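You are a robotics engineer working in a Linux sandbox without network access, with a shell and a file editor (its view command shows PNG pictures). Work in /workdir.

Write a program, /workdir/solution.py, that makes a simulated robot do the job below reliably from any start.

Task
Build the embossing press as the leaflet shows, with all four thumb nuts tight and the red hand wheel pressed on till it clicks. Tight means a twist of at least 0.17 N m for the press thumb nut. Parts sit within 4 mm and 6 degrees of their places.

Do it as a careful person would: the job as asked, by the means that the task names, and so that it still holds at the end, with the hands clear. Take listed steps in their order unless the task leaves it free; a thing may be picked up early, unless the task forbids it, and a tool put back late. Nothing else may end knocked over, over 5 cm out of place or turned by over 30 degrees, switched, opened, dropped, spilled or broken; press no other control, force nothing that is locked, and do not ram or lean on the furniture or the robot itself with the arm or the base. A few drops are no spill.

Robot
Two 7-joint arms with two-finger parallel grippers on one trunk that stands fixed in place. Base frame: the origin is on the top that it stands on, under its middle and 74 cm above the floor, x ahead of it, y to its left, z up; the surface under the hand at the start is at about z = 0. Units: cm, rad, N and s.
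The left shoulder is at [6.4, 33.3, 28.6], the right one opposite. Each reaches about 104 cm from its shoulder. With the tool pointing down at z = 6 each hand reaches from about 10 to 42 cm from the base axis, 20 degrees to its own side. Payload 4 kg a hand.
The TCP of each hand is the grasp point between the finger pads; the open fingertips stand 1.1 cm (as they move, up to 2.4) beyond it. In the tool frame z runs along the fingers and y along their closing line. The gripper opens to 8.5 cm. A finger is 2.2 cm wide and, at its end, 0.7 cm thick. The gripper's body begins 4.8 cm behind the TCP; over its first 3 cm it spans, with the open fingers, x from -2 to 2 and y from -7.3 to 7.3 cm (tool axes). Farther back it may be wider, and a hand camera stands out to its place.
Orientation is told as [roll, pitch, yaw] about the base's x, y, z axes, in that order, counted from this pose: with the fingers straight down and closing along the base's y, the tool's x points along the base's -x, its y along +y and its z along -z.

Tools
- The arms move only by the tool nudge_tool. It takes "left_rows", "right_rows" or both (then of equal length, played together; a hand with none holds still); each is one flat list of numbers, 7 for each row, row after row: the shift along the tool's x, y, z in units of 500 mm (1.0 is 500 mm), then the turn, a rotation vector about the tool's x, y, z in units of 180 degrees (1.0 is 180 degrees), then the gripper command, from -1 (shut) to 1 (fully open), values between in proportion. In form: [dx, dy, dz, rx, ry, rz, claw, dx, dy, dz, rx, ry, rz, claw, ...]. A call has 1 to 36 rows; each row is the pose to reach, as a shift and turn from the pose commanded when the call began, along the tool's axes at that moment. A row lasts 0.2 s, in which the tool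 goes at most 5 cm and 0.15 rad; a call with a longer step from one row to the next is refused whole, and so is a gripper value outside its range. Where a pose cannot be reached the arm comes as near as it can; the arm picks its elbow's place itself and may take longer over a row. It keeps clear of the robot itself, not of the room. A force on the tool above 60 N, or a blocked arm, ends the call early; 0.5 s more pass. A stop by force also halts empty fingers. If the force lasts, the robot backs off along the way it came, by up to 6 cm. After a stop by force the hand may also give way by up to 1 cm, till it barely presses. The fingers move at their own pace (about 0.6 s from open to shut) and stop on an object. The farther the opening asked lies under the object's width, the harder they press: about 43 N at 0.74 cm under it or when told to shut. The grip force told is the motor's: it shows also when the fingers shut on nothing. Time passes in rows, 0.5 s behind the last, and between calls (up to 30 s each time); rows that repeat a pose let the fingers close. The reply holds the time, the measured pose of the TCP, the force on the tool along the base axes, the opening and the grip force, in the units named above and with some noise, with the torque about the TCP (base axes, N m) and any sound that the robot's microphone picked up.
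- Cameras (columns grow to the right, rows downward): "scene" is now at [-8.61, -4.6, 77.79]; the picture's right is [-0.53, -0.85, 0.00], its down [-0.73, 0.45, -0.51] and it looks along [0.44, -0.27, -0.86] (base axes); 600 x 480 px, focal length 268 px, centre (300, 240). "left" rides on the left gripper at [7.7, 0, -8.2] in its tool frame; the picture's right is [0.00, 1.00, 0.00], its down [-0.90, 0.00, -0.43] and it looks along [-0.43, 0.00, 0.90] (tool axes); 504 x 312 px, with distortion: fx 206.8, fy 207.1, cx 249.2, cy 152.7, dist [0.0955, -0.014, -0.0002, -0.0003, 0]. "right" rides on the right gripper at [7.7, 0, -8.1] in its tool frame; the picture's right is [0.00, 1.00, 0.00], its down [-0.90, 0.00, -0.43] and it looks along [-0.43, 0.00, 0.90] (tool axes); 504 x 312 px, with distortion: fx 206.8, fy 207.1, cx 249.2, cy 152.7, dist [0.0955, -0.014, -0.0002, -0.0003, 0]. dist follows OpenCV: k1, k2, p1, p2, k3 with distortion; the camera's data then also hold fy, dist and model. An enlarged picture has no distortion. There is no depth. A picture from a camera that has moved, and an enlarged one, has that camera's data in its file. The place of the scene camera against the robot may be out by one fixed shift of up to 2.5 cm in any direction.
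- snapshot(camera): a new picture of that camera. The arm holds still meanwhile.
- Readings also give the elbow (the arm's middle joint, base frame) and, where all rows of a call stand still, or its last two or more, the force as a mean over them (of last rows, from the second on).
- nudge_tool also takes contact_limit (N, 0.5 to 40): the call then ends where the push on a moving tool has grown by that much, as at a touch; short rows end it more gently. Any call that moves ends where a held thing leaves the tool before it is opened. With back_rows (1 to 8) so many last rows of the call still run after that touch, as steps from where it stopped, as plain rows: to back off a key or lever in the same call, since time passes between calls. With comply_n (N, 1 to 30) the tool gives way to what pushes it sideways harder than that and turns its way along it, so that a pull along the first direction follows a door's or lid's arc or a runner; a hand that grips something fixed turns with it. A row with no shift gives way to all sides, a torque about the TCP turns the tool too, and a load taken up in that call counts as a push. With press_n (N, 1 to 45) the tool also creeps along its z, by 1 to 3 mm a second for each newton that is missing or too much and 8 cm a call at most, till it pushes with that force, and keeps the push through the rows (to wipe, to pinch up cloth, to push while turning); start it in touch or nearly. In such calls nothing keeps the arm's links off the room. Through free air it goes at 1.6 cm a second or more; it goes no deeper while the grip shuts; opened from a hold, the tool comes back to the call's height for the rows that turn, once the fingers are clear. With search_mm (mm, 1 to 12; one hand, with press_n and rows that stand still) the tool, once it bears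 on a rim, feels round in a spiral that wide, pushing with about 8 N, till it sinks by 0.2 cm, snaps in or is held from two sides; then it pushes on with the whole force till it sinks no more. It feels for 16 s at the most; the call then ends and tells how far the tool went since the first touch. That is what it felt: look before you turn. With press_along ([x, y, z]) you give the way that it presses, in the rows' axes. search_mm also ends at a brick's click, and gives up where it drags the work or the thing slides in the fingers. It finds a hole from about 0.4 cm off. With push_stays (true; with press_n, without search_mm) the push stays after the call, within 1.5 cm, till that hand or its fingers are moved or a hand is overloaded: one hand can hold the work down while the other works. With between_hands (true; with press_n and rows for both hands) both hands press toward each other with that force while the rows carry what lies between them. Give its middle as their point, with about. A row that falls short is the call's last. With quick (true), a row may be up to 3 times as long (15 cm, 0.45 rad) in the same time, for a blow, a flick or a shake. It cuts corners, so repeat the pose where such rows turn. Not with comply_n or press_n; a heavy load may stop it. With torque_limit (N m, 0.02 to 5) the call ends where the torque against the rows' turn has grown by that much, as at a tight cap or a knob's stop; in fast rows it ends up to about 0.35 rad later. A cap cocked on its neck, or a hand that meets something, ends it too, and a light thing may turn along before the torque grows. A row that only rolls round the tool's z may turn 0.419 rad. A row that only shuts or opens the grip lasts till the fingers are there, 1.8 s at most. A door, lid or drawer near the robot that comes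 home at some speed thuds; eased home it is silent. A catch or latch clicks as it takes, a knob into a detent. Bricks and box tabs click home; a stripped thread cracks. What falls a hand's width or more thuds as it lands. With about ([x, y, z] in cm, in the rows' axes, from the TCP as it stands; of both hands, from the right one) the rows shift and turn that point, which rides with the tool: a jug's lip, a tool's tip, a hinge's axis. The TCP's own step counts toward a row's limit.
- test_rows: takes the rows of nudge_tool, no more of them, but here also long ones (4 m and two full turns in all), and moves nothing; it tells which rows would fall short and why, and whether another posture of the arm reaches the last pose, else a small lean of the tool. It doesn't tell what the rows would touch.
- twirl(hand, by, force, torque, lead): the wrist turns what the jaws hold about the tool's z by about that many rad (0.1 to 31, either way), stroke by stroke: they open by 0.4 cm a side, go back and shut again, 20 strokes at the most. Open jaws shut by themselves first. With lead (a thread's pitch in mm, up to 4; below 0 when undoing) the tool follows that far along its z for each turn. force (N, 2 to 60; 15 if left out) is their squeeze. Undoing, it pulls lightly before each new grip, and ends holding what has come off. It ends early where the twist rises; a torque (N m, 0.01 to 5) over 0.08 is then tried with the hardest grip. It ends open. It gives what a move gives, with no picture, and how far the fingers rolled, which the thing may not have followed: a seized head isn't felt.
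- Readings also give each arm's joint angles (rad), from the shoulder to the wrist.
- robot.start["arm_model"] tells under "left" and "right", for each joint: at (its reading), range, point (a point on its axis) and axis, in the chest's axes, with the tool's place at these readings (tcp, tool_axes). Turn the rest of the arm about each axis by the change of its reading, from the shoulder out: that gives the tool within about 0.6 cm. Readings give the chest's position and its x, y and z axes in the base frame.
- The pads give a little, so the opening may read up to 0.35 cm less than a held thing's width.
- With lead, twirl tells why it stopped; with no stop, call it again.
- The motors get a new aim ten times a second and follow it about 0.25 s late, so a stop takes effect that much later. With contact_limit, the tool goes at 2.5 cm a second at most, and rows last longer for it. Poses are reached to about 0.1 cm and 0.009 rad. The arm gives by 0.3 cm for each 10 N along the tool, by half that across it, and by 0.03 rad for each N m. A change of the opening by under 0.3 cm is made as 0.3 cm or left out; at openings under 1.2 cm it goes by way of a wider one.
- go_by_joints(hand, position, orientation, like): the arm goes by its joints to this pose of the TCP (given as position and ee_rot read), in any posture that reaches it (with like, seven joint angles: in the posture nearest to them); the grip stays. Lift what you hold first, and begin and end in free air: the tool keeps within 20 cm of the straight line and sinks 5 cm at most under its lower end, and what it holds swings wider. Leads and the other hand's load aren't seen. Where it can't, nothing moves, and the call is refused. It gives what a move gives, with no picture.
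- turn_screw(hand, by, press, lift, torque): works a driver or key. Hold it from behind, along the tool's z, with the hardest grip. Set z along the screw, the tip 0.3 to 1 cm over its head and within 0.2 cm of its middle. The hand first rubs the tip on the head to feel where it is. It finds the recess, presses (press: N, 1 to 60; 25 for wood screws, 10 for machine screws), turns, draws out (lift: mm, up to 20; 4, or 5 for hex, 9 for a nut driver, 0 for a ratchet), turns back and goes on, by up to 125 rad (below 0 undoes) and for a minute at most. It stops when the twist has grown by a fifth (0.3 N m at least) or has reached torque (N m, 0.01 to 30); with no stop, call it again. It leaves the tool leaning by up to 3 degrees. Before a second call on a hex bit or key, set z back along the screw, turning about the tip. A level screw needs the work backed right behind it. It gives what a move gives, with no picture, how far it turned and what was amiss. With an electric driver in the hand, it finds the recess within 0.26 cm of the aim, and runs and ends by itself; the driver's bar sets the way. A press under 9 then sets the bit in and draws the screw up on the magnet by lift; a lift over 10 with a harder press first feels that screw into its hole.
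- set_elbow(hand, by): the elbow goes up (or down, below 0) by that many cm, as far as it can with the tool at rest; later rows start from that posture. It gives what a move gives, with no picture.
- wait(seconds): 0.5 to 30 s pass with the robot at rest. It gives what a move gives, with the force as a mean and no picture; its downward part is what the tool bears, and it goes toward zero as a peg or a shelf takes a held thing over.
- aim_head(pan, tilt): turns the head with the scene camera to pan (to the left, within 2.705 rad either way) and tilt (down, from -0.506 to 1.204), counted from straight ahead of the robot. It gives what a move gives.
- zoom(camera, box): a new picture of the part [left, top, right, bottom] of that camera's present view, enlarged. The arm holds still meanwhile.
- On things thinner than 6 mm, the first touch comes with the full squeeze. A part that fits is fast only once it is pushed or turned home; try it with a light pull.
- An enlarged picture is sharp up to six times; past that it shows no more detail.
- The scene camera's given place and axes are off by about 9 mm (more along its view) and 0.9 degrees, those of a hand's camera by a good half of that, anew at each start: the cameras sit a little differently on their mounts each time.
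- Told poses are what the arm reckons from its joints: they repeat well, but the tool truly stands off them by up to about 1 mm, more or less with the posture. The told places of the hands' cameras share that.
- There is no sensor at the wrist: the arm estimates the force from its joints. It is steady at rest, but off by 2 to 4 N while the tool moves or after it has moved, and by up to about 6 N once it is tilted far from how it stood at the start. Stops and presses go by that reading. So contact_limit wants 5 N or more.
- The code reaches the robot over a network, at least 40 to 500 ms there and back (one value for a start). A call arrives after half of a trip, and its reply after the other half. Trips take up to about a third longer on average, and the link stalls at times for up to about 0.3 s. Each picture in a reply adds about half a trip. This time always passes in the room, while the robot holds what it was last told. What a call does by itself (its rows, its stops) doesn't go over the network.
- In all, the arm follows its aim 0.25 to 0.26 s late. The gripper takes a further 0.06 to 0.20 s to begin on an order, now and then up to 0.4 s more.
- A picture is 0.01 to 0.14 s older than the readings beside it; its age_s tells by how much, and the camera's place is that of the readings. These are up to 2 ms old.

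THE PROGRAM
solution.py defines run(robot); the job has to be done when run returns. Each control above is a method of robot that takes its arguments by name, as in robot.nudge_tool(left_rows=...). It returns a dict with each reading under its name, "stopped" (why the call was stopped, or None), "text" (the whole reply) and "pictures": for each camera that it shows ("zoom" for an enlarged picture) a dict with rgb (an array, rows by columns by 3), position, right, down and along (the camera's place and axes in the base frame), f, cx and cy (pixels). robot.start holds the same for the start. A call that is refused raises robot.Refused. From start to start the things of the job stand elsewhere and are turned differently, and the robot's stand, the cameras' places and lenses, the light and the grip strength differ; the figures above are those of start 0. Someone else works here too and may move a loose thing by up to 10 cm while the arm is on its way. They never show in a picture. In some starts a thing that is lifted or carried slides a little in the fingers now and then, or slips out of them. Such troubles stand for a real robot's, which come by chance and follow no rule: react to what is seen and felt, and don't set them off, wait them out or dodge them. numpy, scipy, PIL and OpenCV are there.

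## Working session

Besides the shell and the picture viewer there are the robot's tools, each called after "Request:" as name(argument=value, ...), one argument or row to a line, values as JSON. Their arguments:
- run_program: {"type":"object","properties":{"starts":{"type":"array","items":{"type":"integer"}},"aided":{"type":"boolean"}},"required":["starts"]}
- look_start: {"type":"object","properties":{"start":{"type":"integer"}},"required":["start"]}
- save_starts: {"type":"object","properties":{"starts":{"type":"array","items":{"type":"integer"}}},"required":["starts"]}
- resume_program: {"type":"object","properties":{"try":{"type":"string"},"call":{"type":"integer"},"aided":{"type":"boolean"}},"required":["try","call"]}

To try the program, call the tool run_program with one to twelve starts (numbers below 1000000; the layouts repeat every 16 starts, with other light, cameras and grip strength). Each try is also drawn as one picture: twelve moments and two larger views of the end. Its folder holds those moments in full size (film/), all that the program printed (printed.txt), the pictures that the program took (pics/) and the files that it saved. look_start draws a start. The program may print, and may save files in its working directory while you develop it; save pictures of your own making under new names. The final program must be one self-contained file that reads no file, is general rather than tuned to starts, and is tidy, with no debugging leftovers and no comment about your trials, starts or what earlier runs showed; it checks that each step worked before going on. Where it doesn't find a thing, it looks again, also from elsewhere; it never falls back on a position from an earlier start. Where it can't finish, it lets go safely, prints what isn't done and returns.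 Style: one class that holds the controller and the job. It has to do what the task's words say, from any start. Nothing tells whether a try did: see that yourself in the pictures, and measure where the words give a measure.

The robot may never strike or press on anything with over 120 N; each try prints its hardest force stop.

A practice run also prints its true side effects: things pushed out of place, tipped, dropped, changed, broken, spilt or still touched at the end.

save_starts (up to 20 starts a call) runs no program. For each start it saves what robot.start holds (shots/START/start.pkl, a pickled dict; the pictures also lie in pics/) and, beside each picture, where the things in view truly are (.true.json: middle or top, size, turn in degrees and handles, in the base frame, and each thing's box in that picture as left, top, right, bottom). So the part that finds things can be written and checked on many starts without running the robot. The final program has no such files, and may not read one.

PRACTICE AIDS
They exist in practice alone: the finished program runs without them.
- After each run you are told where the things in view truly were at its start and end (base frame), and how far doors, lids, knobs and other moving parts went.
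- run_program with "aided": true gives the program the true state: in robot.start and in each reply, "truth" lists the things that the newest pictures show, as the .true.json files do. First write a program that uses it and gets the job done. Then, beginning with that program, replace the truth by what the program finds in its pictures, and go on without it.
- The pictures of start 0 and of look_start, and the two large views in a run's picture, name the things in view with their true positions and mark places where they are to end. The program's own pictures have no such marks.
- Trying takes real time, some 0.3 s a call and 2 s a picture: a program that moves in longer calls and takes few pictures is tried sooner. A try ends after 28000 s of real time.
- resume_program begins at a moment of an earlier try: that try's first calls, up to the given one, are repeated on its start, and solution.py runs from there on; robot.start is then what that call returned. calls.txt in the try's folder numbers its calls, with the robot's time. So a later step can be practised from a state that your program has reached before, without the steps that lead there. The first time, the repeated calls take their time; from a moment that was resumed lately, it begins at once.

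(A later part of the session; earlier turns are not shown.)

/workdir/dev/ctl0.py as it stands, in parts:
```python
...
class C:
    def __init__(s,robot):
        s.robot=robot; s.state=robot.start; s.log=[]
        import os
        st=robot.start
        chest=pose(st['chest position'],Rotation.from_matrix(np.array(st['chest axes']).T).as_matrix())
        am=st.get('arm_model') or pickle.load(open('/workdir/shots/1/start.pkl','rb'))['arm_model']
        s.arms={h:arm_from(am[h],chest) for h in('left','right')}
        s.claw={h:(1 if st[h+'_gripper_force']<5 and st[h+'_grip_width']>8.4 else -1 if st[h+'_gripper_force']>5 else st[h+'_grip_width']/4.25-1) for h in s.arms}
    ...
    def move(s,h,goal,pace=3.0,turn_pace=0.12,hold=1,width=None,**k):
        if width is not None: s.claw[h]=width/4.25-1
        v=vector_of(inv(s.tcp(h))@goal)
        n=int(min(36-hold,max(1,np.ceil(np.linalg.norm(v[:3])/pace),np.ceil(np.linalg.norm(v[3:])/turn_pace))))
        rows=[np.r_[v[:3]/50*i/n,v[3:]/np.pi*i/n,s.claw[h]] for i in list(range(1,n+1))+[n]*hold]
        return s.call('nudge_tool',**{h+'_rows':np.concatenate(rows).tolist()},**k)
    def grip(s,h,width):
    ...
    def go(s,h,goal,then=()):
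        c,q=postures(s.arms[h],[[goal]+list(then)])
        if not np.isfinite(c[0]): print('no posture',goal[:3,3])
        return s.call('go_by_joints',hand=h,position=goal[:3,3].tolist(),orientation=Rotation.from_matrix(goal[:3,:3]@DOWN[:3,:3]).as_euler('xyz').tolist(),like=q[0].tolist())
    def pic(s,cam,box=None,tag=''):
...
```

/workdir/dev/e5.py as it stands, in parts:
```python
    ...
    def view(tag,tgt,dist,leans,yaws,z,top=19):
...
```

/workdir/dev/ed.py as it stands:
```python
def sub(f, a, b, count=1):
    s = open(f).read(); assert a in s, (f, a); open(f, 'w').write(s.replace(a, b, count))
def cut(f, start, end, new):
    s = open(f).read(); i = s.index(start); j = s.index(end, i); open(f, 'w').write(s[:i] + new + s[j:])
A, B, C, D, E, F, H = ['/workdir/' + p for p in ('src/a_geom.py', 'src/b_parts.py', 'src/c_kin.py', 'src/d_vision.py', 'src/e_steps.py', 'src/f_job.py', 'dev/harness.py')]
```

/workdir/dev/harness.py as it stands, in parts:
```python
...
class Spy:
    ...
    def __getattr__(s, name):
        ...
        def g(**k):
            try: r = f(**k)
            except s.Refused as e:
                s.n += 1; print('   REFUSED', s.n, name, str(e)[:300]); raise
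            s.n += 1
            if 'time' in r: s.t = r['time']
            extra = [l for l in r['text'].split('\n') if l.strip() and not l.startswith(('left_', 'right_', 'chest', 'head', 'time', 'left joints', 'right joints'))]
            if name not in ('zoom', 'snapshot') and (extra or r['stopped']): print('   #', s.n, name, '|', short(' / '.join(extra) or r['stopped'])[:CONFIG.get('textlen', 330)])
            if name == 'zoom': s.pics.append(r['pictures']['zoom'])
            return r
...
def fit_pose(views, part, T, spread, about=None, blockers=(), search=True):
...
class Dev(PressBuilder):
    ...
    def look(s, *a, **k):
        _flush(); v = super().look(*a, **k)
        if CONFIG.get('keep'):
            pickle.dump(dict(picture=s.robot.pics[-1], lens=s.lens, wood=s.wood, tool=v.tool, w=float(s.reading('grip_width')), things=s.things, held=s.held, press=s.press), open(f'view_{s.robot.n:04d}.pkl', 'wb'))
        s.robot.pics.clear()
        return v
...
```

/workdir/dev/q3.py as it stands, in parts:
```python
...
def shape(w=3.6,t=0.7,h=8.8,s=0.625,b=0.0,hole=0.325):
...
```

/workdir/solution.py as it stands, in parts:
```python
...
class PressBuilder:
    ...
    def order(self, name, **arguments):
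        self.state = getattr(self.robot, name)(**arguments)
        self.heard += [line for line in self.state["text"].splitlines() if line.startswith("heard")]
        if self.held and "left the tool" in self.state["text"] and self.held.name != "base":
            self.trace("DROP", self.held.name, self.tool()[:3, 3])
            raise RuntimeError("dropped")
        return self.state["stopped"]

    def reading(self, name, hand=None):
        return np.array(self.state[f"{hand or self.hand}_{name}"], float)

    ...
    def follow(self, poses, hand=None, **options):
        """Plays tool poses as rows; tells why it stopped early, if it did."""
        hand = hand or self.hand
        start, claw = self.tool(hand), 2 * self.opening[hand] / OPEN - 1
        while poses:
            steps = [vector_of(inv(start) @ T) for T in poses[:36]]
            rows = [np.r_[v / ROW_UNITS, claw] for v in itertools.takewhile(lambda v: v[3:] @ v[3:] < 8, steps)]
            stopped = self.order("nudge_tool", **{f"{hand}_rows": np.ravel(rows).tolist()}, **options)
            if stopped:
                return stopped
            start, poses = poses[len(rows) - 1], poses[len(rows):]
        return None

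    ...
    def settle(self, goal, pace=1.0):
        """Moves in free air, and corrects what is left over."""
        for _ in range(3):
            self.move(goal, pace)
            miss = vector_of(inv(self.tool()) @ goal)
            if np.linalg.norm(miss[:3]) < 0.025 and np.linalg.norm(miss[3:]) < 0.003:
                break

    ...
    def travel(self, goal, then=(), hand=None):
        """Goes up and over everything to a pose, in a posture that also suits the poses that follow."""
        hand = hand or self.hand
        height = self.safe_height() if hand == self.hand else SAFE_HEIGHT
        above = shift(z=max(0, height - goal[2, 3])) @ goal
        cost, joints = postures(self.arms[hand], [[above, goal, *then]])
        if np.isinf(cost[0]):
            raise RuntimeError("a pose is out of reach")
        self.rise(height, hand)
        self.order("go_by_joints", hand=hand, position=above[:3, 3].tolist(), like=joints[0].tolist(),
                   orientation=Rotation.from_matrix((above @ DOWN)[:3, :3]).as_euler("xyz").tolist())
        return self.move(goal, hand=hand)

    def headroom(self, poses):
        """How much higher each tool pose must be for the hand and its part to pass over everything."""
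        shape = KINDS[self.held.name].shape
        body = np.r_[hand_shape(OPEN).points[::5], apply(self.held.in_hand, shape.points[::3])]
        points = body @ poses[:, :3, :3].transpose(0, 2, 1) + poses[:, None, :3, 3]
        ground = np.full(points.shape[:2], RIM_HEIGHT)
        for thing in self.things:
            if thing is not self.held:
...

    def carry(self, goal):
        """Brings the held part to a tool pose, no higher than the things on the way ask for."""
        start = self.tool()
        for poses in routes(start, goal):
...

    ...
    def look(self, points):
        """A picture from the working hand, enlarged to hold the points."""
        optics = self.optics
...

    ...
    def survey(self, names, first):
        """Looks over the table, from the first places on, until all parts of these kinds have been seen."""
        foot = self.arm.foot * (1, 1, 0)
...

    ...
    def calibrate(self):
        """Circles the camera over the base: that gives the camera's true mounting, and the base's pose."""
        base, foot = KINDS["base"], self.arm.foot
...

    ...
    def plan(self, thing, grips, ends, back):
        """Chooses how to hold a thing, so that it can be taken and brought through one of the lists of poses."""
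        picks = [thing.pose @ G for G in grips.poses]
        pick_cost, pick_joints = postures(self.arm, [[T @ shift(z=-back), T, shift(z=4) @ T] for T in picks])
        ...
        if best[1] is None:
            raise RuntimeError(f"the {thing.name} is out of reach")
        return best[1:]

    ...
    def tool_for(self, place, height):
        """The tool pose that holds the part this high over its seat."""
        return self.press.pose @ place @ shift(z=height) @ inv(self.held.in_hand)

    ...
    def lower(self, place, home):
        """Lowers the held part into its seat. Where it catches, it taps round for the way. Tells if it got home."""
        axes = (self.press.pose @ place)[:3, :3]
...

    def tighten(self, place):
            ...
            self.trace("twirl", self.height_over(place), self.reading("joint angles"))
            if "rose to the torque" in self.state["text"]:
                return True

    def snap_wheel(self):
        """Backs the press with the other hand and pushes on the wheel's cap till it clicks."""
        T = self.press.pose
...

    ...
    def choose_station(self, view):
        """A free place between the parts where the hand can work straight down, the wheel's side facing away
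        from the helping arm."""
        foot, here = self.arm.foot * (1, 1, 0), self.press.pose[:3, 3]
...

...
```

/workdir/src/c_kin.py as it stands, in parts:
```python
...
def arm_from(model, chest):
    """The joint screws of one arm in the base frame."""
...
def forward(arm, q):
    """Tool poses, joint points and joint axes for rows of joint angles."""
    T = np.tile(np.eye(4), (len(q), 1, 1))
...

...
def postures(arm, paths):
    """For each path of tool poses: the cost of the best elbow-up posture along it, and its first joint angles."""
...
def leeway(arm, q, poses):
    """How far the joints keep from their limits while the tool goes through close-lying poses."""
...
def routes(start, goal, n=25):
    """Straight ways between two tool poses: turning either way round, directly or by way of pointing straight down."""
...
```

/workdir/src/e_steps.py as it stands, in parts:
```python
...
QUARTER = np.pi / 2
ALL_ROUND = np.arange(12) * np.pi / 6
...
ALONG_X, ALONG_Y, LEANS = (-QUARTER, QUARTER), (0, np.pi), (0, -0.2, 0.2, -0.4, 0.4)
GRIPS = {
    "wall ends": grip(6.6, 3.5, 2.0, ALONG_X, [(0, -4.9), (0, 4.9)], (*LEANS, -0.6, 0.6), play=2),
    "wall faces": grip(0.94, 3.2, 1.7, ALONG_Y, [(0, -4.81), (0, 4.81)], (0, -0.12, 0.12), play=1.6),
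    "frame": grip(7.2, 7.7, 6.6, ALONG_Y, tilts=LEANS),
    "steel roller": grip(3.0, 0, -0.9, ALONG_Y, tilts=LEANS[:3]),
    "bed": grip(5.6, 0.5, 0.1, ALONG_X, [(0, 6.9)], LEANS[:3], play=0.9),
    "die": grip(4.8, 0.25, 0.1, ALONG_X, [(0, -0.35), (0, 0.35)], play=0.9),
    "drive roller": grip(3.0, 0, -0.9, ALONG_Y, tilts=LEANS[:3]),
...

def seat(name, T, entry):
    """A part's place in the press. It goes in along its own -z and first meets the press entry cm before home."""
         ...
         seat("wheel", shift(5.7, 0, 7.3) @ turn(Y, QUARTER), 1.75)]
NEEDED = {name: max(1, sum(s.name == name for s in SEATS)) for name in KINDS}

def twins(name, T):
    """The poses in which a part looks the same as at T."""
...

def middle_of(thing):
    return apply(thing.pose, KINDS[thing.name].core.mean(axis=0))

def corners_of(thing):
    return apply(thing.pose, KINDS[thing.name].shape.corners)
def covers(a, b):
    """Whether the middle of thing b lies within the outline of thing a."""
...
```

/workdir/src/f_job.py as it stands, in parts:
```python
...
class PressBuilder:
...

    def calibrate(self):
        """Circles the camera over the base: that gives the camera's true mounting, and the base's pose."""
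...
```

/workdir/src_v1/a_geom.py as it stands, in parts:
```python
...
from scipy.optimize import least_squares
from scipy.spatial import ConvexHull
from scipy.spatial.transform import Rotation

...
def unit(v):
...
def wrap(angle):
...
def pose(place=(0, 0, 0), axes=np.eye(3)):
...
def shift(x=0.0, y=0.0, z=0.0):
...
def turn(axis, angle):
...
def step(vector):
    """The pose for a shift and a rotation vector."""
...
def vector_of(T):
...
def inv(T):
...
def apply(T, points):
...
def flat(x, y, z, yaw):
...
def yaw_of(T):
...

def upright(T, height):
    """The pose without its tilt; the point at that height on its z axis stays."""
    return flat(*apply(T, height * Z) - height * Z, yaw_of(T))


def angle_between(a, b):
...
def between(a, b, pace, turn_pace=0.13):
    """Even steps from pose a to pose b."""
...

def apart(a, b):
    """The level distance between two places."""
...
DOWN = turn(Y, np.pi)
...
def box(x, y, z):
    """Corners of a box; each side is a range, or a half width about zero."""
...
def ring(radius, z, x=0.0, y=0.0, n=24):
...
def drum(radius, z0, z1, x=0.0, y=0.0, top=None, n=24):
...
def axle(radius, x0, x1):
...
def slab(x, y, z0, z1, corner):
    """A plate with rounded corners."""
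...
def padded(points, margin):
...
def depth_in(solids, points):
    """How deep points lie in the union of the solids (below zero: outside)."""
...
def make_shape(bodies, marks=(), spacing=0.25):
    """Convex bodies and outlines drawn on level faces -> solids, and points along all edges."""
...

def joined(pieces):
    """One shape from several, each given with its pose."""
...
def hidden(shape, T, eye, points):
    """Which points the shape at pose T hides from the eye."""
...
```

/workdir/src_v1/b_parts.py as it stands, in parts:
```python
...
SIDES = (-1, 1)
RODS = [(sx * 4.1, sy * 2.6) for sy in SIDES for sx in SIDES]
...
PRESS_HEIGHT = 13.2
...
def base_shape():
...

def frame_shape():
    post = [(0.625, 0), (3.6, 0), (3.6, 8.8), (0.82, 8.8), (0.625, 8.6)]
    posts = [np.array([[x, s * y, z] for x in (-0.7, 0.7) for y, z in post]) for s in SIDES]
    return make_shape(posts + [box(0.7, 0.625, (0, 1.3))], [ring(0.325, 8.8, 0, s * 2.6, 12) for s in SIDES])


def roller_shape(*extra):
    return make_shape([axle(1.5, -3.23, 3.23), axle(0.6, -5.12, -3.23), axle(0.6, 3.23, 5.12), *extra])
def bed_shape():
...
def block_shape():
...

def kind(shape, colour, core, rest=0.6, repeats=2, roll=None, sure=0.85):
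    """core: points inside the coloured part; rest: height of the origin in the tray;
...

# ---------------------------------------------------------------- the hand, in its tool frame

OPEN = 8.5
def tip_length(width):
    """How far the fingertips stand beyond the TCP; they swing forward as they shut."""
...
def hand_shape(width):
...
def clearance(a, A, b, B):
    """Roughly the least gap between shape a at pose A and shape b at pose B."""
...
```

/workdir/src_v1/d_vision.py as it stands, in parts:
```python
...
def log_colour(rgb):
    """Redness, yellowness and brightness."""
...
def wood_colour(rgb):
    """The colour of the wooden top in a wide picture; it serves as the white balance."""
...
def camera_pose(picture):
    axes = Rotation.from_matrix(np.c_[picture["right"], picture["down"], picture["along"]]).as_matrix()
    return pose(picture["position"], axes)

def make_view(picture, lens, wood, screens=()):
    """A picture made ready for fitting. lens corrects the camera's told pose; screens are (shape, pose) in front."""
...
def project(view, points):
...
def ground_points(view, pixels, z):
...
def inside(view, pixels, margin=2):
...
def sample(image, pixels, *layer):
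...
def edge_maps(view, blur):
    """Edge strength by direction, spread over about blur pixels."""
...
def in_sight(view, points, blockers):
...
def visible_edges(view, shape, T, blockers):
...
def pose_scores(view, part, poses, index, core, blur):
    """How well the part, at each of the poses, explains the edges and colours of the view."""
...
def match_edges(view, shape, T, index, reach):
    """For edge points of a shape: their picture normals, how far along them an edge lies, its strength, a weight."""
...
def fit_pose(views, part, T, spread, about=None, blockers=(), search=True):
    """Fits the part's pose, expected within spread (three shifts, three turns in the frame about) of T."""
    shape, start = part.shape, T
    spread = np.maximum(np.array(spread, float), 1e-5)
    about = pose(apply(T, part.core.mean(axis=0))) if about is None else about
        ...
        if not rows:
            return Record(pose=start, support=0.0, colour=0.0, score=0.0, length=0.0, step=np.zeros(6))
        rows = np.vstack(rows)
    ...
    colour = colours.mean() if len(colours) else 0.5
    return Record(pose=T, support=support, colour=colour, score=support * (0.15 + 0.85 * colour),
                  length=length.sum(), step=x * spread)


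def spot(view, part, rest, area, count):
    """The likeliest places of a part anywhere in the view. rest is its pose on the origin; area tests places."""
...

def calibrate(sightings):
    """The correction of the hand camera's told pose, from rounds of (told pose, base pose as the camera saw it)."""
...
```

```bash
cd /workdir && rm -rf src_v2 && cp -r src src_v2 && PYTHONPATH=dev python3 - <<'E'
from ed import *
sub(A,"from scipy.spatial import ConvexHull\n","from scipy.spatial import ConvexHull, KDTree\n")
sub(A,'''def upright(T, height):
    """The pose without its tilt; the point at that height on its z axis stays."""
    return flat(*apply(T, height * Z) - height * Z, yaw_of(T))
''','''def on_table(T, height=0.0):
    """The pose made level at z = 0; the point at that height on its z axis stays over its place."""
    return flat(*apply(T, height * Z)[:2], 0, yaw_of(T))
''')
sub(A,'''def apart(a, b):''','''def along(corners, pace, turn_pace=0.13):
    """Even steps through a list of poses."""
    return [T for a, b in itertools.pairwise(corners) for T in between(a, b, pace, turn_pace)]


def apart(a, b):''')
sub(A,'''def joined(pieces):''','''def outside_of(points, places):
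    """How far places lie outside the level outline of the points."""
    planes = ConvexHull(points[:, :2]).equations
    return np.maximum((places[:, :2] @ planes[:, :2].T + planes[:, 2]).max(axis=1), 0)


def joined(pieces):''')

cut(B,'def frame_shape','def roller_shape','''def frame_shape():
    post = [(0.625, 0), (3.58, 0), (3.58, 8.78), (0.82, 8.78), (0.625, 8.6)]
    posts = [np.array([[x, s * y, z] for x in (-0.685, 0.685) for y, z in post]) for s in SIDES]
    return make_shape(posts + [box(0.685, 0.625, (0, 1.3))], [ring(0.325, 8.78, 0, s * 2.6, 12) for s in SIDES])


''')
cut(B,'def kind(','# ---------------------------------------------------------------- the hand','''def kind(shape, colour, core, rest=0.6, repeats=2, roll=None, sure=0.85, lies=()):
    """core: points inside the coloured part; rest: height of the origin in the tray;
    repeats: how often it looks the same in one turn about z (0: round); roll: an axis it is round about;
    sure: the score of a clear sighting; lies: the turns (axis, degrees) by which it can have fallen over."""
    turns = [np.eye(4)] + [turn(axis, np.radians(degrees)) for axis, degrees in lies]
    return Record(shape=shape, colour=colour, core=np.array(core, float), rest=rest, repeats=repeats, roll=roll,
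                  sure=sure, lies=[shift(z=-apply(T, shape.corners)[:, 2].min()) @ T for T in turns])


def grid(x, y, z):
    return list(itertools.product(x, y, z))


KINDS = {
    "base": kind(base_shape(), "dark", grid((-6.2, 6.2), (-6, -3, 0, 3, 6), [1.3]) + grid((-2, 2), (-2, 2), [1.3]),
                 rest=0.0, repeats=1),
    "frame": kind(frame_shape(), "teal", grid([0], (-3.2, -1.4, 1.4, 3.2), (1, 4, 7)),
                  lies=[(Y, 90), (X, 90), (X, 180)]),
    "steel roller": kind(roller_shape(), "light", grid((-2.5, 0, 2.5), (-0.5, 0.5), [0]), rest=2.4, roll=0, sure=0.75),
    "bed": kind(bed_shape(), "light", grid((-2, 0, 2), (-6, -2, 2, 6), [0.5]), rest=1.4, repeats=1,
                lies=[(Y, 180), (X, 90), (X, -90)]),
    "die": kind(make_shape([box(2.4, 1.6, (0, 0.4))], spacing=0.15), "brass",
                grid((-2, -0.7, 0.7, 2), (-1.3, 0, 1.3), [0.3]), rest=1.4, sure=0.95, lies=[(X, 90), (Y, 90)]),
    "drive roller": kind(roller_shape(axle(0.45, 5.12, 7.32)), "black", grid((-2.5, 0, 2.5), (-0.8, 0, 0.8), [0]),
                         rest=2.4, repeats=1, roll=0, sure=0.72),
    "block": kind(block_shape(), "orange", grid((-0.5, 0.5), (-0.3, 0.3), (0.8, 1.9)),
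                  lies=[(X, 90), (Y, 90), (X, 180), (X, 66), (Y, 74)]),
    "top plate": kind(make_shape([slab(5.2, 3.7, 0, 0.8, 0.6), box(0.48, 2.32, (0.8, 2.95))],
                                 [ring(0.33, 0.8, x, y, 12) for x, y in RODS]),
                      "teal", grid((-4.4, -2.6, 2.6, 4.4), (-1.6, 0, 1.6), [0.7]) + grid((-2, 2), (-3.2, 3.2), [0.7]),
                      lies=[(Y, 155.5), (X, 122.7), (X, 90), (Y, 90)]),
    "nut": kind(make_shape([drum(1.155, 0.4, 1.4, n=32), drum(0.7, 0, 0.4)], [ring(0.328, 1.4, n=24)], spacing=0.12),
                "brass", ring(0.75, 1.2, n=8), repeats=0, roll=2, sure=0.75, lies=[(X, 90), (X, 180), (X, 41)]),
    "wheel": kind(make_shape([drum(2.5, 0.7, 1.8, n=42), drum(1.14, 1.8, 2.2, n=32), drum(0.9, 0, 0.7)], spacing=0.2),
                  "red", ring(1.9, 1.6, n=12), repeats=0, roll=2, sure=0.55,
                  lies=[(X, 23.6), (X, 90), (X, 163.6), (X, 180)]),
}
STAR = ring(0.56, 0.44, n=12) * np.tile([[1, 1, 1], [0.55, 0.55, 1]], (6, 1))
STARS = make_shape([box(2.4, 1.6, (0, 0.4))], [STAR + p for p in grid((-1.37, 0, 1.37), (-0.68, 0.68), [0])], 0.1)


''')

cut(D,'def spot(view','def calibrate','''def track(views, part, T, spread, about=None, blockers=()):
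    """Fits a part close to where it was; a pose farther off is taken only if it fits clearly better."""
    best = fit_pose(views, part, T, spread, about, blockers, search=False)
    for scale, lead in ((1, 0.04), (4, 0.08)):
        if best.support < 0.9:
            fit = fit_pose(views, part, T, scale * np.array(spread), about, blockers)
            best = fit if fit.support > best.support + lead else best
    return best


def spot(view, part, rest, area, count):
    """The likeliest places of a part anywhere in the view. rest is its pose on the origin; area tests places."""
    random = np.random.default_rng(0)
    middle = apply(rest, part.core.mean(axis=0))
    radius = np.linalg.norm(apply(rest, part.shape.corners) - middle, axis=1).max()
    pitch = np.clip(0.13 * radius, 0.3, 0.9)
    pixels_per_cm = view.f / (view.camera[2, 3] - middle[2])
    stride = max(1.0, pitch * pixels_per_cm)
    pixels = np.stack(np.meshgrid(*(np.arange(0, n - 1, stride) for n in view.size)), axis=-1).reshape(-1, 2)
    near_colour = cv2.GaussianBlur(view.colours[part.colour].astype(np.float32), (0, 0), 0.3 * radius * pixels_per_cm)
    places = ground_points(view, pixels[sample(near_colour, pixels) > 0.15], middle[2])
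    places = places[area(places)]
    places = places[in_sight(view, places, [])]
    if not len(places):
        return []
    repeats = part.repeats if abs(rest[2, 2]) > 0.99 else 1
    yaws = np.arange(0, 2 * np.pi / repeats, 1.3 * pitch / radius) if repeats else [0.0]
    poses = np.tile([turn(Z, yaw) @ shift(*-middle) @ rest for yaw in yaws], (len(places), 1, 1))
    poses[:, :3, 3] += np.repeat(places, len(yaws), axis=0)
    core = part.core @ poses[:, :3, :3].transpose(0, 2, 1) + poses[:, None, :3, 3]
    poses = poses[sample(view.colours[part.colour], project(view, core)).mean(axis=1) > 0.5]
    if not len(poses):
        return []
    outline = np.unique(np.concatenate([visible_edges(view, part.shape, T, []) for T in random.choice(poses, 6)]))
    outline = random.permutation(outline)
    for points, keep in ((60, 3000), (300, 400)):
        poses = poses[np.argsort(-pose_scores(view, part, poses, outline[:points], part.core, stride))[:keep]]
    found = []
    while len(poses) and len(found) < count:
        found.append(fit_pose([view], part, poses[0], (pitch, pitch, 0, 0, 0, pitch / radius * (len(yaws) > 1))))
        turned = (poses[:, :3, :2] * poses[0, :3, :2]).sum(axis=1).min(axis=1) < 0.8
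        poses = poses[turned | (apart(poses[:, :3, 3], poses[0, :3, 3]) > min(radius, 3.0))]
    return sorted(found, key=lambda fit: -fit.score)


def label_evidence(view, T):
    """Above zero if the label's place on a base at T is warmer in colour than the plate beside it."""
    warmth, tones = log_colour(view.rgb)[..., :2].sum(axis=-1), []
    for x in (np.linspace(-3, 3, 9), (-5.6, -4.6, 4.6, 5.6)):
        points = apply(T, grid(x, (-5.8, -6.55), [1.4]))
        points = points[in_sight(view, points, [(KINDS["base"].shape, T)])]
        if len(points) < 4:
            return 0.0
        tones.append(np.median(sample(warmth, project(view, points))))
    return tones[0] - tones[1] - 0.08


def star_evidence(view, T):
    """How clearly the stars show on the upper face of a die at T, from 0 to 1."""
    index = visible_edges(view, STARS, T, [])
    index = index[STARS.points[index, 2] > 0.42]
    return match_edges(view, STARS, T, index, 2)[2].mean() if len(index) else 0.0


''')
sub(D,'''            return Record(pose=start, support=0.0, colour=0.0, score=0.0, length=0.0, step=np.zeros(6))''',
'''            return Record(pose=start, support=0.0, score=0.0, trust=0.0, evidence=0.0, step=np.zeros(6))''')
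sub(D,'''    return Record(pose=T, support=support, colour=colour, score=support * (0.15 + 0.85 * colour),
                  length=length.sum(), step=x * spread)''',
'''    return Record(pose=T, support=support, score=support * (0.15 + 0.85 * colour) / part.sure,
                  trust=support * (0.6 + 0.4 * colour) / part.sure,
                  evidence=length.sum() * (support * (0.6 + 0.4 * colour) / part.sure - 0.55), step=x * spread)''')
sub(D,'''    """Fits the part's pose, expected within spread (three shifts, three turns in the frame about) of T."""''',
'''    """Fits the part's pose, expected within spread (three shifts, three turns in the frame about) of T.
    support is the share of its edges that were found; score and trust weigh in the colour, much and a little, and
    are about 1 for a clear sighting; evidence also grows with the length of the edges."""''')

sub(E,'''(0, 0.35)], play=0.9),''','''(0, 0.35)], LEANS[:3], play=0.9),''')
cut(E,'def seat(name','NEEDED =','''def turning_grips(name, T, angle):
    """Grips on a fallen part at T for turning it toward upright by that angle, and its pose after that turn."""
    corners, middle = KINDS[name].shape.corners, centre_of(name, T)
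    axis = unit(np.cross(T[:3, 2], Z)) if T[2, 2] > -0.97 else T[:3, 1 if name == "top plate" else 0]
    turned = pose(middle) @ turn(axis, angle) @ pose(-middle) @ T
    depths = [min(middle[2] - apply(P, corners)[:, 2].min() - 0.12, 1.2) for P in (T, turned)]
    across = (apply(T, corners) - middle) @ axis
    width, poses = np.ptp(across), []
    for tilt, side in itertools.product(angle / 2 + np.array([0, 0.08, 0.16]), SIDES):
        fingers = turn(axis, -tilt)[:3, :3] @ -Z
        axes = np.c_[np.cross(side * axis, fingers), side * axis, fingers]
        downs = np.array([-Z, turn(axis, -angle)[:3, :3] @ -Z])
        tip = np.linalg.lstsq(downs, depths - 1.1 * np.abs(downs @ axes[:, 0]), rcond=0.05)[0]
        place = middle + axis * (across.max() - width / 2) + tip - fingers * tip_length(min(width, OPEN))
        poses.append(inv(T) @ pose(place, axes))
    grips = Record(width=width, opening=min(OPEN, width + 1.2), poses=poses if width < OPEN - 0.6 else [])
    return grips, shift(*-middle[:2], -apply(turned, corners)[:, 2].min()) @ turned


def seat(name, T, entry=0.0, home=0.25):
    """A part's place in the press. It goes in along its own -z, first meets the press entry cm before the end,
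    and is in once it is within home."""
    return Record(name=name, pose=T, entry=entry, home=home)


POCKET = shift(0, -5.05, 0.6)
SEATS = [*(seat("frame", shift(s * 4.1, 0, 1.4), 11.2) for s in SIDES),
         seat("steel roller", shift(z=3.3), 7.5),
         seat("bed", shift(z=4.8), 0.5),
         seat("die", shift(z=4.8) @ POCKET, 0.4),
         seat("drive roller", shift(z=7.3), 3.5),
         *(seat("block", shift(s * 4.1, 0, 7.85), 2.35) for s in SIDES),
         seat("top plate", shift(z=10.2), 2.4, home=0.2),
         *(seat("nut", shift(*RODS[k], 10.95), 1.65, home=1.0) for k in (0, 3, 1, 2)),
         seat("wheel", shift(5.7, 0, 7.3) @ turn(Y, QUARTER), 1.75, home=0.45)]
''')
cut(E,'def middle_of','def corners_of','''def misfit(name, T, place):
    """How a part at T stands off a place: sideways, along the place's z, and by what angle."""
    roll, D = KINDS[name].roll, inv(place) @ T
    angles = [np.linalg.norm(vector_of(P)[3:]) if roll is None else angle_between(P[:3, roll], np.eye(3)[roll])
              for P in twins(name, D)]
    return np.hypot(*D[:2, 3]), D[2, 3], min(angles)


def centre_of(name, T):
    return apply(T, KINDS[name].core.mean(axis=0))


def middle_of(thing):
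    return centre_of(thing.name, thing.pose)


''')
open(E,'a').write('''

def settled(name, T):
    """A fitted pose, set exactly on the table, the tray's floor or the part's holder where it lies that close."""
    part = KINDS[name]
    if part.roll == 0:
        T = pose(T[:3, 3], np.c_[T[:3, 0], unit(np.cross(Z, T[:3, 0])), unit(Z - T[2, 0] * T[:3, 0])])
    levels = np.array([0.0, 0.6, part.rest - part.lies[0][2, 3]])
    gaps = levels - apply(T, part.shape.corners)[:, 2].min()
    gap = gaps[np.abs(gaps).argmin()]
    return shift(z=gap * (abs(gap) < 0.3)) @ T
''')
E
tail -42 src/e_steps.py
```

```text
def twins(name, T):
    """The poses in which a part looks the same as at T."""
    repeats = KINDS[name].repeats or 12
    return [T @ turn(Z, 2 * np.pi * k / repeats) for k in range(repeats)]


def misfit(name, T, place):
    """How a part at T stands off a place: sideways, along the place's z, and by what angle."""
    roll, D = KINDS[name].roll, inv(place) @ T
    angles = [np.linalg.norm(vector_of(P)[3:]) if roll is None else angle_between(P[:3, roll], np.eye(3)[roll])
              for P in twins(name, D)]
    return np.hypot(*D[:2, 3]), D[2, 3], min(angles)


def centre_of(name, T):
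    return apply(T, KINDS[name].core.mean(axis=0))


def middle_of(thing):
    return centre_of(thing.name, thing.pose)


def corners_of(thing):
    return apply(thing.pose, KINDS[thing.name].shape.corners)


def covers(a, b):
    """Whether the middle of thing b lies within the outline of thing a."""
    corners, p = KINDS[a.name].shape.corners, apply(inv(a.pose), middle_of(b))
    return np.all((p > corners.min(axis=0) - (1, 1, 9)) & (p < corners.max(axis=0) + (1, 1, 9)))


def settled(name, T):
    """A fitted pose, set exactly on the table, the tray's floor or the part's holder where it lies that close."""
    part = KINDS[name]
    if part.roll == 0:
        T = pose(T[:3, 3], np.c_[T[:3, 0], unit(np.cross(Z, T[:3, 0])), unit(Z - T[2, 0] * T[:3, 0])])
    levels = np.array([0.0, 0.6, part.rest - part.lies[0][2, 3]])
    gaps = levels - apply(T, part.shape.corners)[:, 2].min()
    gap = gaps[np.abs(gaps).argmin()]
    return shift(z=gap * (abs(gap) < 0.3)) @ T
```

```bash
cd /workdir && PYTHONPATH=dev python3 - <<'E'
from ed import *
cut(D,'def star_evidence','def calibrate','''def star_evidence(views, T):
    """Above zero if stars show on the upper face of a die at T, below zero if that face is seen to be plain."""
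    strengths = []
    for view in views:
        index = visible_edges(view, STARS, T, [])
        index = index[STARS.points[index, 2] > 0.42]
        if len(index) > 100:
            strengths.append(match_edges(view, STARS, T, index, 2)[2].mean())
    return max(strengths) - 0.1 if strengths else 0.0


''')
E
cat > src/f_job.py <<'E'


# ---------------------------------------------------------------- the controller and the job

HANDS = ("left", "right")
ROW_UNITS = np.array([50, 50, 50, np.pi, np.pi, np.pi])
SAFE_HEIGHT = 21.0
RIM_HEIGHT = 2.0
TRIES = 8
NUT_TORQUE = 0.25
TAPS = np.r_[ring(0.07, 0, n=6)[[0, 3, 1, 4, 2, 5]], ring(0.15, 0, n=10), ring(0.24, 0, n=12)][:, :2]


class PressBuilder:
    """Finds the kit with a hand camera and builds the press step by step. A step that goes wrong raises
    RuntimeError and is then tried afresh."""

    def __init__(self, robot):
        self.robot, self.state = robot, robot.start
        chest = pose(self.state["chest position"], Rotation.from_matrix(np.transpose(self.state["chest axes"])).as_matrix())
        self.arms = {hand: arm_from(self.state["arm_model"][hand], chest) for hand in HANDS}
        self.opening = {hand: OPEN for hand in HANDS}
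        scene = self.state["pictures"]["scene"]
        self.middle = scene["position"] - scene["along"] * scene["position"][2] / scene["along"][2]
        self.hand, self.helper = sorted(HANDS, key=lambda hand: apart(self.arms[hand].foot, self.middle))
        self.arm = self.arms[self.hand]
        self.foot = self.arm.foot * (1, 1, 0)
        first = self.state["pictures"][self.hand]
        self.optics = Record(f=first["f"], centre=np.array([first["cx"], first["cy"]]), dist=first["dist"],
                             size=np.array(first["rgb"].shape[1::-1]), mount=inv(self.tool()) @ camera_pose(first))
        self.lens, self.wood, self.rounds = np.eye(4), None, []
        self.things, self.press, self.station = [], None, None
        self.held, self.grips, self.failed_grips, self.heard = None, None, [], ""

    # ------------------------------------------------------------ moving

    def order(self, name, **arguments):
        """Gives the robot an order; tells why it stopped early, if it did."""
        self.state = getattr(self.robot, name)(**arguments)
        self.heard += "".join(line for line in self.state["text"].splitlines() if line.startswith("heard"))
        if self.held and ("left the tool" in self.state["text"] or self.width() < self.grips.width - 0.7):
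            thing, self.held = self.held, None
            thing.pose, thing.lost = self.tool() @ thing.in_hand, True
            raise RuntimeError(f"the {thing.name} slipped out of the fingers")
        return self.state["stopped"]

    def reading(self, name, hand=None):
        return np.array(self.state[f"{hand or self.hand}_{name}"], float)

    def width(self):
        return float(self.reading("grip_width"))

    def tool(self, hand=None):
        axes = Rotation.from_euler("xyz", self.reading("ee_rot", hand)).as_matrix()
        return pose(self.reading("position", hand), axes) @ DOWN

    def follow(self, poses, hand=None, **feel):
        """Plays tool poses as rows. With options that feel for a touch, it tells whether there was one."""
        hand = hand or self.hand
        start, claw = self.tool(hand), 2 * self.opening[hand] / OPEN - 1
        while poses:
            steps = [vector_of(inv(start) @ T) for T in poses[:36]]
            rows = [np.r_[v / ROW_UNITS, claw] for v in itertools.takewhile(lambda v: v[3:] @ v[3:] < 8, steps)]
            stopped = self.order("nudge_tool", **{f"{hand}_rows": np.ravel(rows).tolist()}, **feel)
            if stopped and not feel:
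                raise RuntimeError(stopped)
            if stopped:
                return True
            start, poses = poses[len(rows) - 1], poses[len(rows):]
        return False

    def move(self, goal, pace=3.0, hand=None, **feel):
        return self.follow(between(self.tool(hand), goal, pace) + [goal], hand, **feel)

    def glide(self, way, **options):
        return self.move(pose(way) @ self.tool(), **options)

    def settle(self, goal, pace=1.0):
        """Moves in free air, and corrects what is left over."""
        for _ in range(3):
            self.move(goal, pace)
            miss = vector_of(inv(self.tool()) @ goal)
            if np.linalg.norm(miss[:3]) < 0.025 and np.linalg.norm(miss[3:]) < 0.003:
                break
        if np.linalg.norm(miss[:3]) > 0.3 or np.linalg.norm(miss[3:]) > 0.04:
            raise RuntimeError("the arm fell short of a pose")

    def jaws(self, opening, hand=None):
        self.opening[hand or self.hand] = opening
        self.follow([self.tool(hand)], hand)

    def rise(self, height, hand=None):
        here = self.tool(hand)
        if here[2, 3] < height - 0.3:
            self.move(shift(z=height - here[2, 3]) @ here, hand=hand)

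    def travel(self, goal, then=(), hand=None, opening=None):
        """Goes up and over everything to a pose, in a posture that also suits the poses that follow."""
        hand = hand or self.hand
        arm, height = self.arms[hand], SAFE_HEIGHT
        if self.held:
            height += max(0, -(apply(self.held.in_hand, KINDS[self.held.name].shape.corners) @ self.tool()[2, :3]).min() - 2)
        above = shift(z=max(0, height - goal[2, 3])) @ goal
        cost, joints = postures(arm, [[above, goal, *then]])
        if np.isinf(cost[0]):
            raise RuntimeError("a pose is out of reach")
        self.rise(height, hand)
        try:
            stopped = self.order("go_by_joints", hand=hand, position=above[:3, 3].tolist(), like=joints[0].tolist(),
                                 orientation=Rotation.from_matrix((above @ DOWN)[:3, :3]).as_euler("xyz").tolist())
        except self.robot.Refused:
            now = self.reading("joint angles", hand)
            route = max(routes(self.tool(hand), above), key=lambda poses: leeway(arm, now, poses))
            stopped = self.follow(along(route, 3.0) + [above], hand)
        if stopped or np.linalg.norm((self.tool(hand) - above)[:3, 3]) > 1.5:
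            raise RuntimeError(stopped or "the arm did not arrive")
        if opening is not None:
            self.opening[hand] = opening
        self.move(goal, hand=hand)

    def headroom(self, poses):
        """How much higher each tool pose must be for the hand and its part to pass over everything."""
        shape = KINDS[self.held.name].shape
        body = np.r_[hand_shape(OPEN).points[::5], apply(self.held.in_hand, shape.points[::3])]
        points = body @ poses[:, :3, :3].transpose(0, 2, 1) + poses[:, None, :3, 3]
        ground = np.full(points.shape[:2], RIM_HEIGHT)
        for thing in self.things:
            if thing is not self.held:
                level = on_table(thing.pose)
                p = apply(inv(level), points)[..., :2]
                for solid in joined([(KINDS[thing.name].shape, inv(level) @ thing.pose)]).solids:
                    over = ((p > solid.low[:2] - 1.8) & (p < solid.high[:2] + 1.8)).all(axis=-1)
                    ground[over] = np.maximum(ground[over], solid.high[2])
        return (ground + 1.0 - points[..., 2]).max(axis=1)

    def carry(self, goal):
        """Brings the held part to a tool pose, no higher than the things on the way ask for."""
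        start = self.tool()
        for poses in routes(start, goal):
            needed, k = poses[:, 2, 3] + np.maximum(self.headroom(poses), 0), np.arange(len(poses))
            poses[:, 2, 3] = (needed - 2.5 * np.maximum(np.abs(k[:, None] - k) - 1, 0)).max(axis=1)
            if leeway(self.arm, self.reading("joint angles"), poses) > 0.05:
                self.glide(1.5 * Z, pace=0.5)
                first = 0 if poses[0, 2, 3] > start[2, 3] + 1.5 else 1
                self.follow(along([self.tool(), *poses[first:], goal], 3.0) + [goal])
                return
        self.travel(goal)

    # ------------------------------------------------------------ seeing

    def look(self, points):
        """A picture from the working hand, enlarged to hold the points."""
        optics = self.optics
        p = apply(inv(self.tool() @ optics.mount @ self.lens), points)
        xy = p[:, :2] / np.maximum(p[:, 2:], 0.5)
        r2 = np.minimum((xy ** 2).sum(axis=1, keepdims=True), 2.5)
        pixels = xy * (1 + optics.dist[0] * r2 + optics.dist[1] * r2 ** 2) * optics.f + optics.centre
        low, high = np.clip([pixels.min(axis=0) - 8, pixels.max(axis=0) + 8], 0, optics.size)
        half = optics.size / 2 * max(0.2, *(high - low) / optics.size)
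        middle = np.clip((low + high) / 2, half, optics.size - half)
        reply = self.robot.zoom(camera=self.hand, box=np.rint([*middle - half, *middle + half]).astype(int).tolist())
        picture = reply["pictures"]["zoom"]
        if self.wood is None:
            self.wood = wood_colour(picture["rgb"])
        view = make_view(picture, self.lens, self.wood, [(hand_shape(round(min(OPEN, self.width()), 1)), self.tool())])
        view.tool = view.told @ inv(optics.mount)
        return view

    def look_at(self, target, distance, radius, blockers=(), unlike=()):
        """Brings the camera over a place, past the blockers and away from the views unlike, and takes a picture that
        wide around it. Gives None if the place is out of reach."""
        eye = self.optics.mount
        axes = [(turn(Z, yaw) @ turn(Y, 0.445 - lean) @ DOWN)[:3, :3] for lean in (0.1, 0.3, 0.55) for yaw in ALL_ROUND]
        eyes = np.array([target - distance * R @ eye[:3, 2] for R in axes])
        poses = [pose(place - R @ eye[:3, 3], R) for place, R in zip(eyes, axes)]
        cost, joints = postures(self.arm, [[T] for T in poses])
        cost += 0.2 * np.abs(joints - self.reading("joint angles")).max(axis=1) + np.repeat([0, 0.2, 1], len(ALL_ROUND))
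        for view in unlike:
            cost += 3 * np.exp(-(apart(eyes, view.camera[:3, 3]) / 14) ** 2)
        for shape, T in blockers:
            cost += [3 * hidden(shape, T, place, target + ring(1.5, 0, n=6)).mean() for place in eyes]
        if np.isinf(cost.min()):
            return None
        self.travel(poses[cost.argmin()], opening=OPEN)
        return self.look(target + ring(radius, 0))

    def model(self, thing):
        """What a thing looks like now: the base goes with the firm parts that are built on it."""
        if thing is not self.press:
            return KINDS[thing.name]
        firm = [(KINDS[t.name].shape, t.seat.pose) for t in self.things if t.seat and t.name in FIRM]
        return Record(**{**vars(KINDS["base"]), "shape": joined(firm)})

    def around(self, thing, place=None):
        """The shapes and poses of the other things near a thing, or near a place."""
        place = middle_of(thing) if place is None else place
        return [(KINDS[t.name].shape, t.pose) for t in self.things
                if t is not thing and not t.lost and apart(middle_of(t), place) < 22
                and not (thing is self.press and t.seat and t.name in FIRM)]

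    def set_pose(self, thing, T):
        """Notes where a thing is; what is built on the base goes with it."""
        thing.pose = T
        if thing is self.press:
            for other in self.things:
                if other.seat:
                    other.pose = T @ other.seat.pose

    def in_work_area(self, places):
        return (apart(places, self.foot) > 9) & (apart(places, self.middle) < 65) & (places[:, 0] > 0)

    def sweep(self):
        """Places from which the whole work area is seen."""
        bearing = np.arctan2(*(self.middle - self.foot)[1::-1])
        return [self.foot + turn(Z, bearing + a)[:3, 0] * r for r in (33, 55) for a in (0, -0.8, 0.8, -1.5, 1.5)]

    def note(self, view, names):
        """Spots parts of these kinds in their trays, and keeps the likeliest sightings that do not overlap."""
        seen = [t for t in self.things if t.name in names]
        kept = [t for t in self.things if t.name not in names]
        for name in names:
            for fit in spot(view, KINDS[name], shift(z=KINDS[name].rest), self.in_work_area, NEEDED[name] + 2):
                seen.append(new_thing(name, fit.pose, fit.score))
        for thing in sorted(seen, key=lambda t: -t.score + 0.3 * (t.name == "nut")):
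            if (thing.score > 0.7 and self.count(thing.name, kept) < NEEDED[thing.name]
                    and not any(covers(t, thing) or covers(thing, t) for t in kept)):
                kept.append(thing)
        self.things = kept

    def count(self, name, things=None):
        return sum(t.name == name for t in (self.things if things is None else things))

    def survey(self, names, first):
        """Looks over the table, from the first places on, until all parts of these kinds have been seen."""
        for k, target in enumerate([*first, *self.sweep()[:5]]):
            wanted = [name for name in names if k < len(first) or self.count(name) < NEEDED[name]]
            view = self.look_at(target * (1, 1, 0), 40, 20) if wanted else None
            if view:
                self.note(view, wanted)

    def sightings(self, thing, view, levels, area):
        """The likeliest poses of a thing in a view, however it lies on tops at these levels, leaving out what is
        known to be something else."""
        part = self.model(thing)
        known = [t for t in self.things if t is not thing and not t.lost and KINDS[t.name].colour == part.colour]

        def free(places):
            allowed = area(places)
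            for t in known:
                allowed &= depth_in(KINDS[t.name].shape.solids, apply(inv(t.pose), places)) < -0.3
            return allowed

        fits = [fit for level in levels for lie in part.lies for fit in spot(view, part, shift(z=level) @ lie, free, 2)]
        return sorted(fits, key=lambda fit: -fit.score)

    def examine(self, thing, guess):
        """Looks at a place from two sides and gives the best fit of the thing there, level or leaning."""
        part, middle = self.model(thing), centre_of(thing.name, guess)
        corners, blockers, views = apply(guess, part.shape.corners), self.around(thing, middle), []
        for _ in range(2):
            views.append(self.look_at(middle, 30, np.linalg.norm(corners - middle, axis=1).max() + 2.5, blockers, views))
            if views[-1] is None:
                return None
        guesses = [guess] + [fit.pose for view in views for fit in
                             self.sightings(thing, view, [corners[:, 2].min()], lambda p: apart(p, middle) < 3.5)[:4]]
        fits = [fit_pose(views, part, T, (0.5, 0.5, 0.6, lean, lean, 0.1), blockers=blockers)
                for T in guesses for lean in (0, 0.15)]
        best = fits[np.argmax([fit.evidence for fit in fits] * np.tile([1, 0.85], len(guesses)))]
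        if thing.name == "die":
            best.pose = max(best.pose, best.pose @ shift(z=0.4) @ turn(X, np.pi), key=lambda T: star_evidence(views, T))
        return best

    def find(self, thing):
        """Looks for a thing that was moved or has fallen: at its last place, round it, and then all over the table."""
        def guesses():
            if thing.pose[2, 3] < PRESS_HEIGHT and abs(thing.pose[2, 2]) > 0.99 or thing.name == "wheel":
                yield thing.pose
            views = []
            for target in [middle_of(thing)] * 2 + self.sweep():
                view = self.look_at(target * (1, 1, 0), 40, 22, unlike=views[-1:])
                if view:
                    views.append(view)
                    fits = self.sightings(thing, view, [0.4], self.in_work_area)
                    if self.press and thing is not self.press:
                        fits += self.sightings(thing, view, [5.8, 11], lambda p: apart(p, self.press.pose[:3, 3]) < 7)
                    yield from [fit.pose for fit in sorted(fits, key=lambda fit: -fit.score)[:3] if fit.score > 0.55]

        fits, visited = [], []
        for guess in guesses():
            if sum(np.linalg.norm(centre_of(thing.name, guess) - place) < 2 for place in visited) < 2:
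                visited.append(centre_of(thing.name, guess))
                fits += filter(None, [self.examine(thing, guess)])
                if fits and fits[-1].trust > 0.85:
                    break
        best = max(fits, key=lambda fit: fit.trust, default=None)
        if best is None or best.trust < 0.68:
            raise RuntimeError(f"the {thing.name} was not found")
        T = settled(thing.name, best.pose)
        if thing is self.press:
            T = min(on_table(T), on_table(T) @ turn(Z, np.pi), key=lambda T: abs(wrap(yaw_of(T) - yaw_of(thing.pose))))
        self.set_pose(thing, T)
        thing.lost = False

    def calibrate(self):
        """Circles the camera over the base: that gives the camera's true mounting, and the base's pose."""
        base, T = KINDS["base"], self.press.pose
        out = unit(T[:3, 3] - self.foot)
        middle = self.foot + out * max(23, apart(T[:3, 3], self.foot))
        outline = np.r_[box(8.2, 8, (-0.5, -0.5)), [(*rod, 14) for rod in RODS]]
        views, label = [], 0.0
        for roll, aside in ((-2.2, 0), (-0.75, 0), (0.75, 0), (2.2, 0), (0.3, 7), (-0.3, -7)):
            x, y, _ = middle + aside * np.cross(Z, out)
            self.travel(flat(x, y, 24, np.arctan2(out[1], out[0]) + np.pi + roll) @ DOWN, opening=OPEN)
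            view = self.look(apply(T, outline))
            fit = max((fit_pose([view], base, T @ turn(Z, a), (1, 1, 0.6, 0.02, 0.02, 0.06))
                       for a in ((0,) if views else (0, QUARTER))), key=lambda fit: fit.score)
            fit = fit_pose([view], base, fit.pose, (0.5, 0.5, 0.5, 0.03, 0.03, 0.03), search=False)
            if fit.trust > 0.8:
                views.append((view.told, inv(view.camera) @ fit.pose))
                label += label_evidence(view, fit.pose) - label_evidence(view, fit.pose @ turn(Z, np.pi))
                T = on_table(fit.pose)
        lens, T, error = calibration(self.rounds + [views]) if len(views) >= 4 else (None, None, np.inf)
        if error > 0.003:
            self.press.lost = True
            raise RuntimeError("the base was not seen well")
        self.lens = lens
        self.rounds.append(views)
        self.set_pose(self.press, T @ turn(Z, np.pi * (label < 0)))

    def recheck(self, thing):
        """A close look at a loose thing from where the hand is."""
        part = self.model(thing)
        view = self.look(padded(corners_of(thing), 1.2))
        turns = np.arange(4 // part.repeats if part.repeats and thing.pose[2, 2] > 0.99 and not thing.seat else 1)
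        spin = 0.1 if part.repeats or abs(thing.pose[2, 2]) < 0.99 else 0
        fit = max((fit_pose([view], part, thing.pose @ turn(Z, k * QUARTER), (0.7, 0.7, 0, 0, 0, spin),
                            blockers=self.around(thing)) for k in turns), key=lambda fit: fit.score)
        if fit.trust < 0.68:
            thing.lost = True
            raise RuntimeError(f"the {thing.name} is not where it was")
        self.set_pose(thing, fit.pose)

    def track_press(self, view):
        """Brings the press's pose up to date from a view; tells whether the press was seen."""
        T = self.press.pose
        fit = track([view], self.model(self.press), T, (0.2, 0.2, 0.05, 0.002, 0.002, 0.02), T @ shift(z=10),
                    self.around(self.press))
        self.press.lost = fit.support < 0.5
        if not self.press.lost:
            self.set_pose(self.press, on_table(fit.pose, 10))
        return not self.press.lost

    def track_bed(self, view):
        """Brings up to date how the bed lies in the press, where it is free to slide."""
        bed = next(t for t in self.things if t.name == "bed")
        fit = track([view], KINDS["bed"], bed.pose, (0.05, 0.2, 0, 0, 0, 0.005), self.press.pose, self.around(bed))
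        if fit.support > 0.5:
            bed.pose, bed.seat.pose = fit.pose, inv(self.press.pose) @ fit.pose
        return bed

    def observe(self):
        """Measures, in one picture, how the held part sits in the fingers and where the press stands. Gives the
        view if both were seen."""
        thing = self.held
        thing.pose = self.tool() @ thing.in_hand
        view = self.look(padded(np.r_[corners_of(thing), corners_of(self.press)], 0.5))
        pads = view.tool @ shift(z=tip_length(self.grips.width) - 0.6)
        fit = track([view], KINDS[thing.name], view.tool @ thing.in_hand, (0.2, 0.05, 0.2, 0.005, 0.04, 0.005), pads,
                    self.around(thing))
        if fit.trust < 0.55:
            return None
        thing.pose, thing.in_hand = fit.pose, inv(view.tool) @ fit.pose
        return view if self.track_press(view) else None

    def inspect(self, thing):
        """Looks at a part that is built in; gives its height over its seat."""
        view = self.look(padded(corners_of(thing), 1.0))
        fit = track([view], KINDS[thing.name], thing.pose, (0.15, 0.15, 0.3, 0.02, 0.02, 0.02), None, self.around(thing))
        aside, height, angle = misfit(thing.name, fit.pose, thing.pose)
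        if fit.trust < 0.55 or aside > 0.45 or abs(height) > thing.seat.home + 0.35 or angle > 0.1:
            thing.seat, thing.lost = None, True
            raise RuntimeError(f"the {thing.name} was not seen in its seat")
        return height

    # ------------------------------------------------------------ taking and putting down

    def plan(self, thing, grips, ends, back=9):
        """Chooses how to hold a thing, so that it can be taken and brought through one of the lists of poses.
        Gives the tool's pose in the thing's frame and that list, or None."""
        picks = [thing.pose @ G for G in grips.poses]
        if not picks:
            return None
        fingers = hand_shape(round(grips.opening, 1))
        pick_cost, pick_joints = postures(self.arm, [[T @ shift(z=-back), T, shift(z=4) @ T] for T in picks])
        pick_cost += [10 * (1 + T[2, 2]) + 3 * sum(np.abs(T - F).max() < 0.3 for F in self.failed_grips) for T in picks]
        end_cost, end_joints = postures(self.arm, [[T @ G for T in path] for G in grips.poses for path in ends])
        cost = pick_cost[:, None] + end_cost.reshape(len(picks), -1)
        cost += 0.05 * np.abs(end_joints.reshape(len(picks), -1, 7) - pick_joints[:, None]).sum(axis=2)

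        def gap(T, place, others):
            """The room round the hand at T, on its way in as well, with the thing at that place."""
            floor = apply(place, KINDS[thing.name].shape.corners)[:, 2].min() if thing.name != "wheel" else -np.inf
            if T[2, 2] > -0.65 or apply(T, fingers.corners)[:, 2].min() < min(floor, 1.4) - 0.03:
                return -np.inf
            return min([clearance(fingers, T @ shift(z=-s), *other) + 0.1 * s for other in others for s in (0, 3, 6)],
                       default=5)

        near = self.around(thing)
        pick_gap = functools.cache(lambda i: gap(picks[i], thing.pose, near))
        least, best = np.inf, None
        for i, j in zip(*np.unravel_index(np.argsort(cost, axis=None), cost.shape)):
            if cost[i, j] >= least:
                break
            end = ends[j][-1]
            others = [o for o in self.around(thing, end[:3, 3]) if thing.name != "die" or o[0] is not KINDS["bed"].shape]
            room = pick_gap(i) if pick_gap(i) < 0 else min(pick_gap(i), gap(end @ grips.poses[i], end, others))
            total = cost[i, j] + 8 * max(0, 0.4 - room) + 20 * (room <= 0)
            if total < least:
                least, best = total, (grips.poses[i], ends[j])
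        return best

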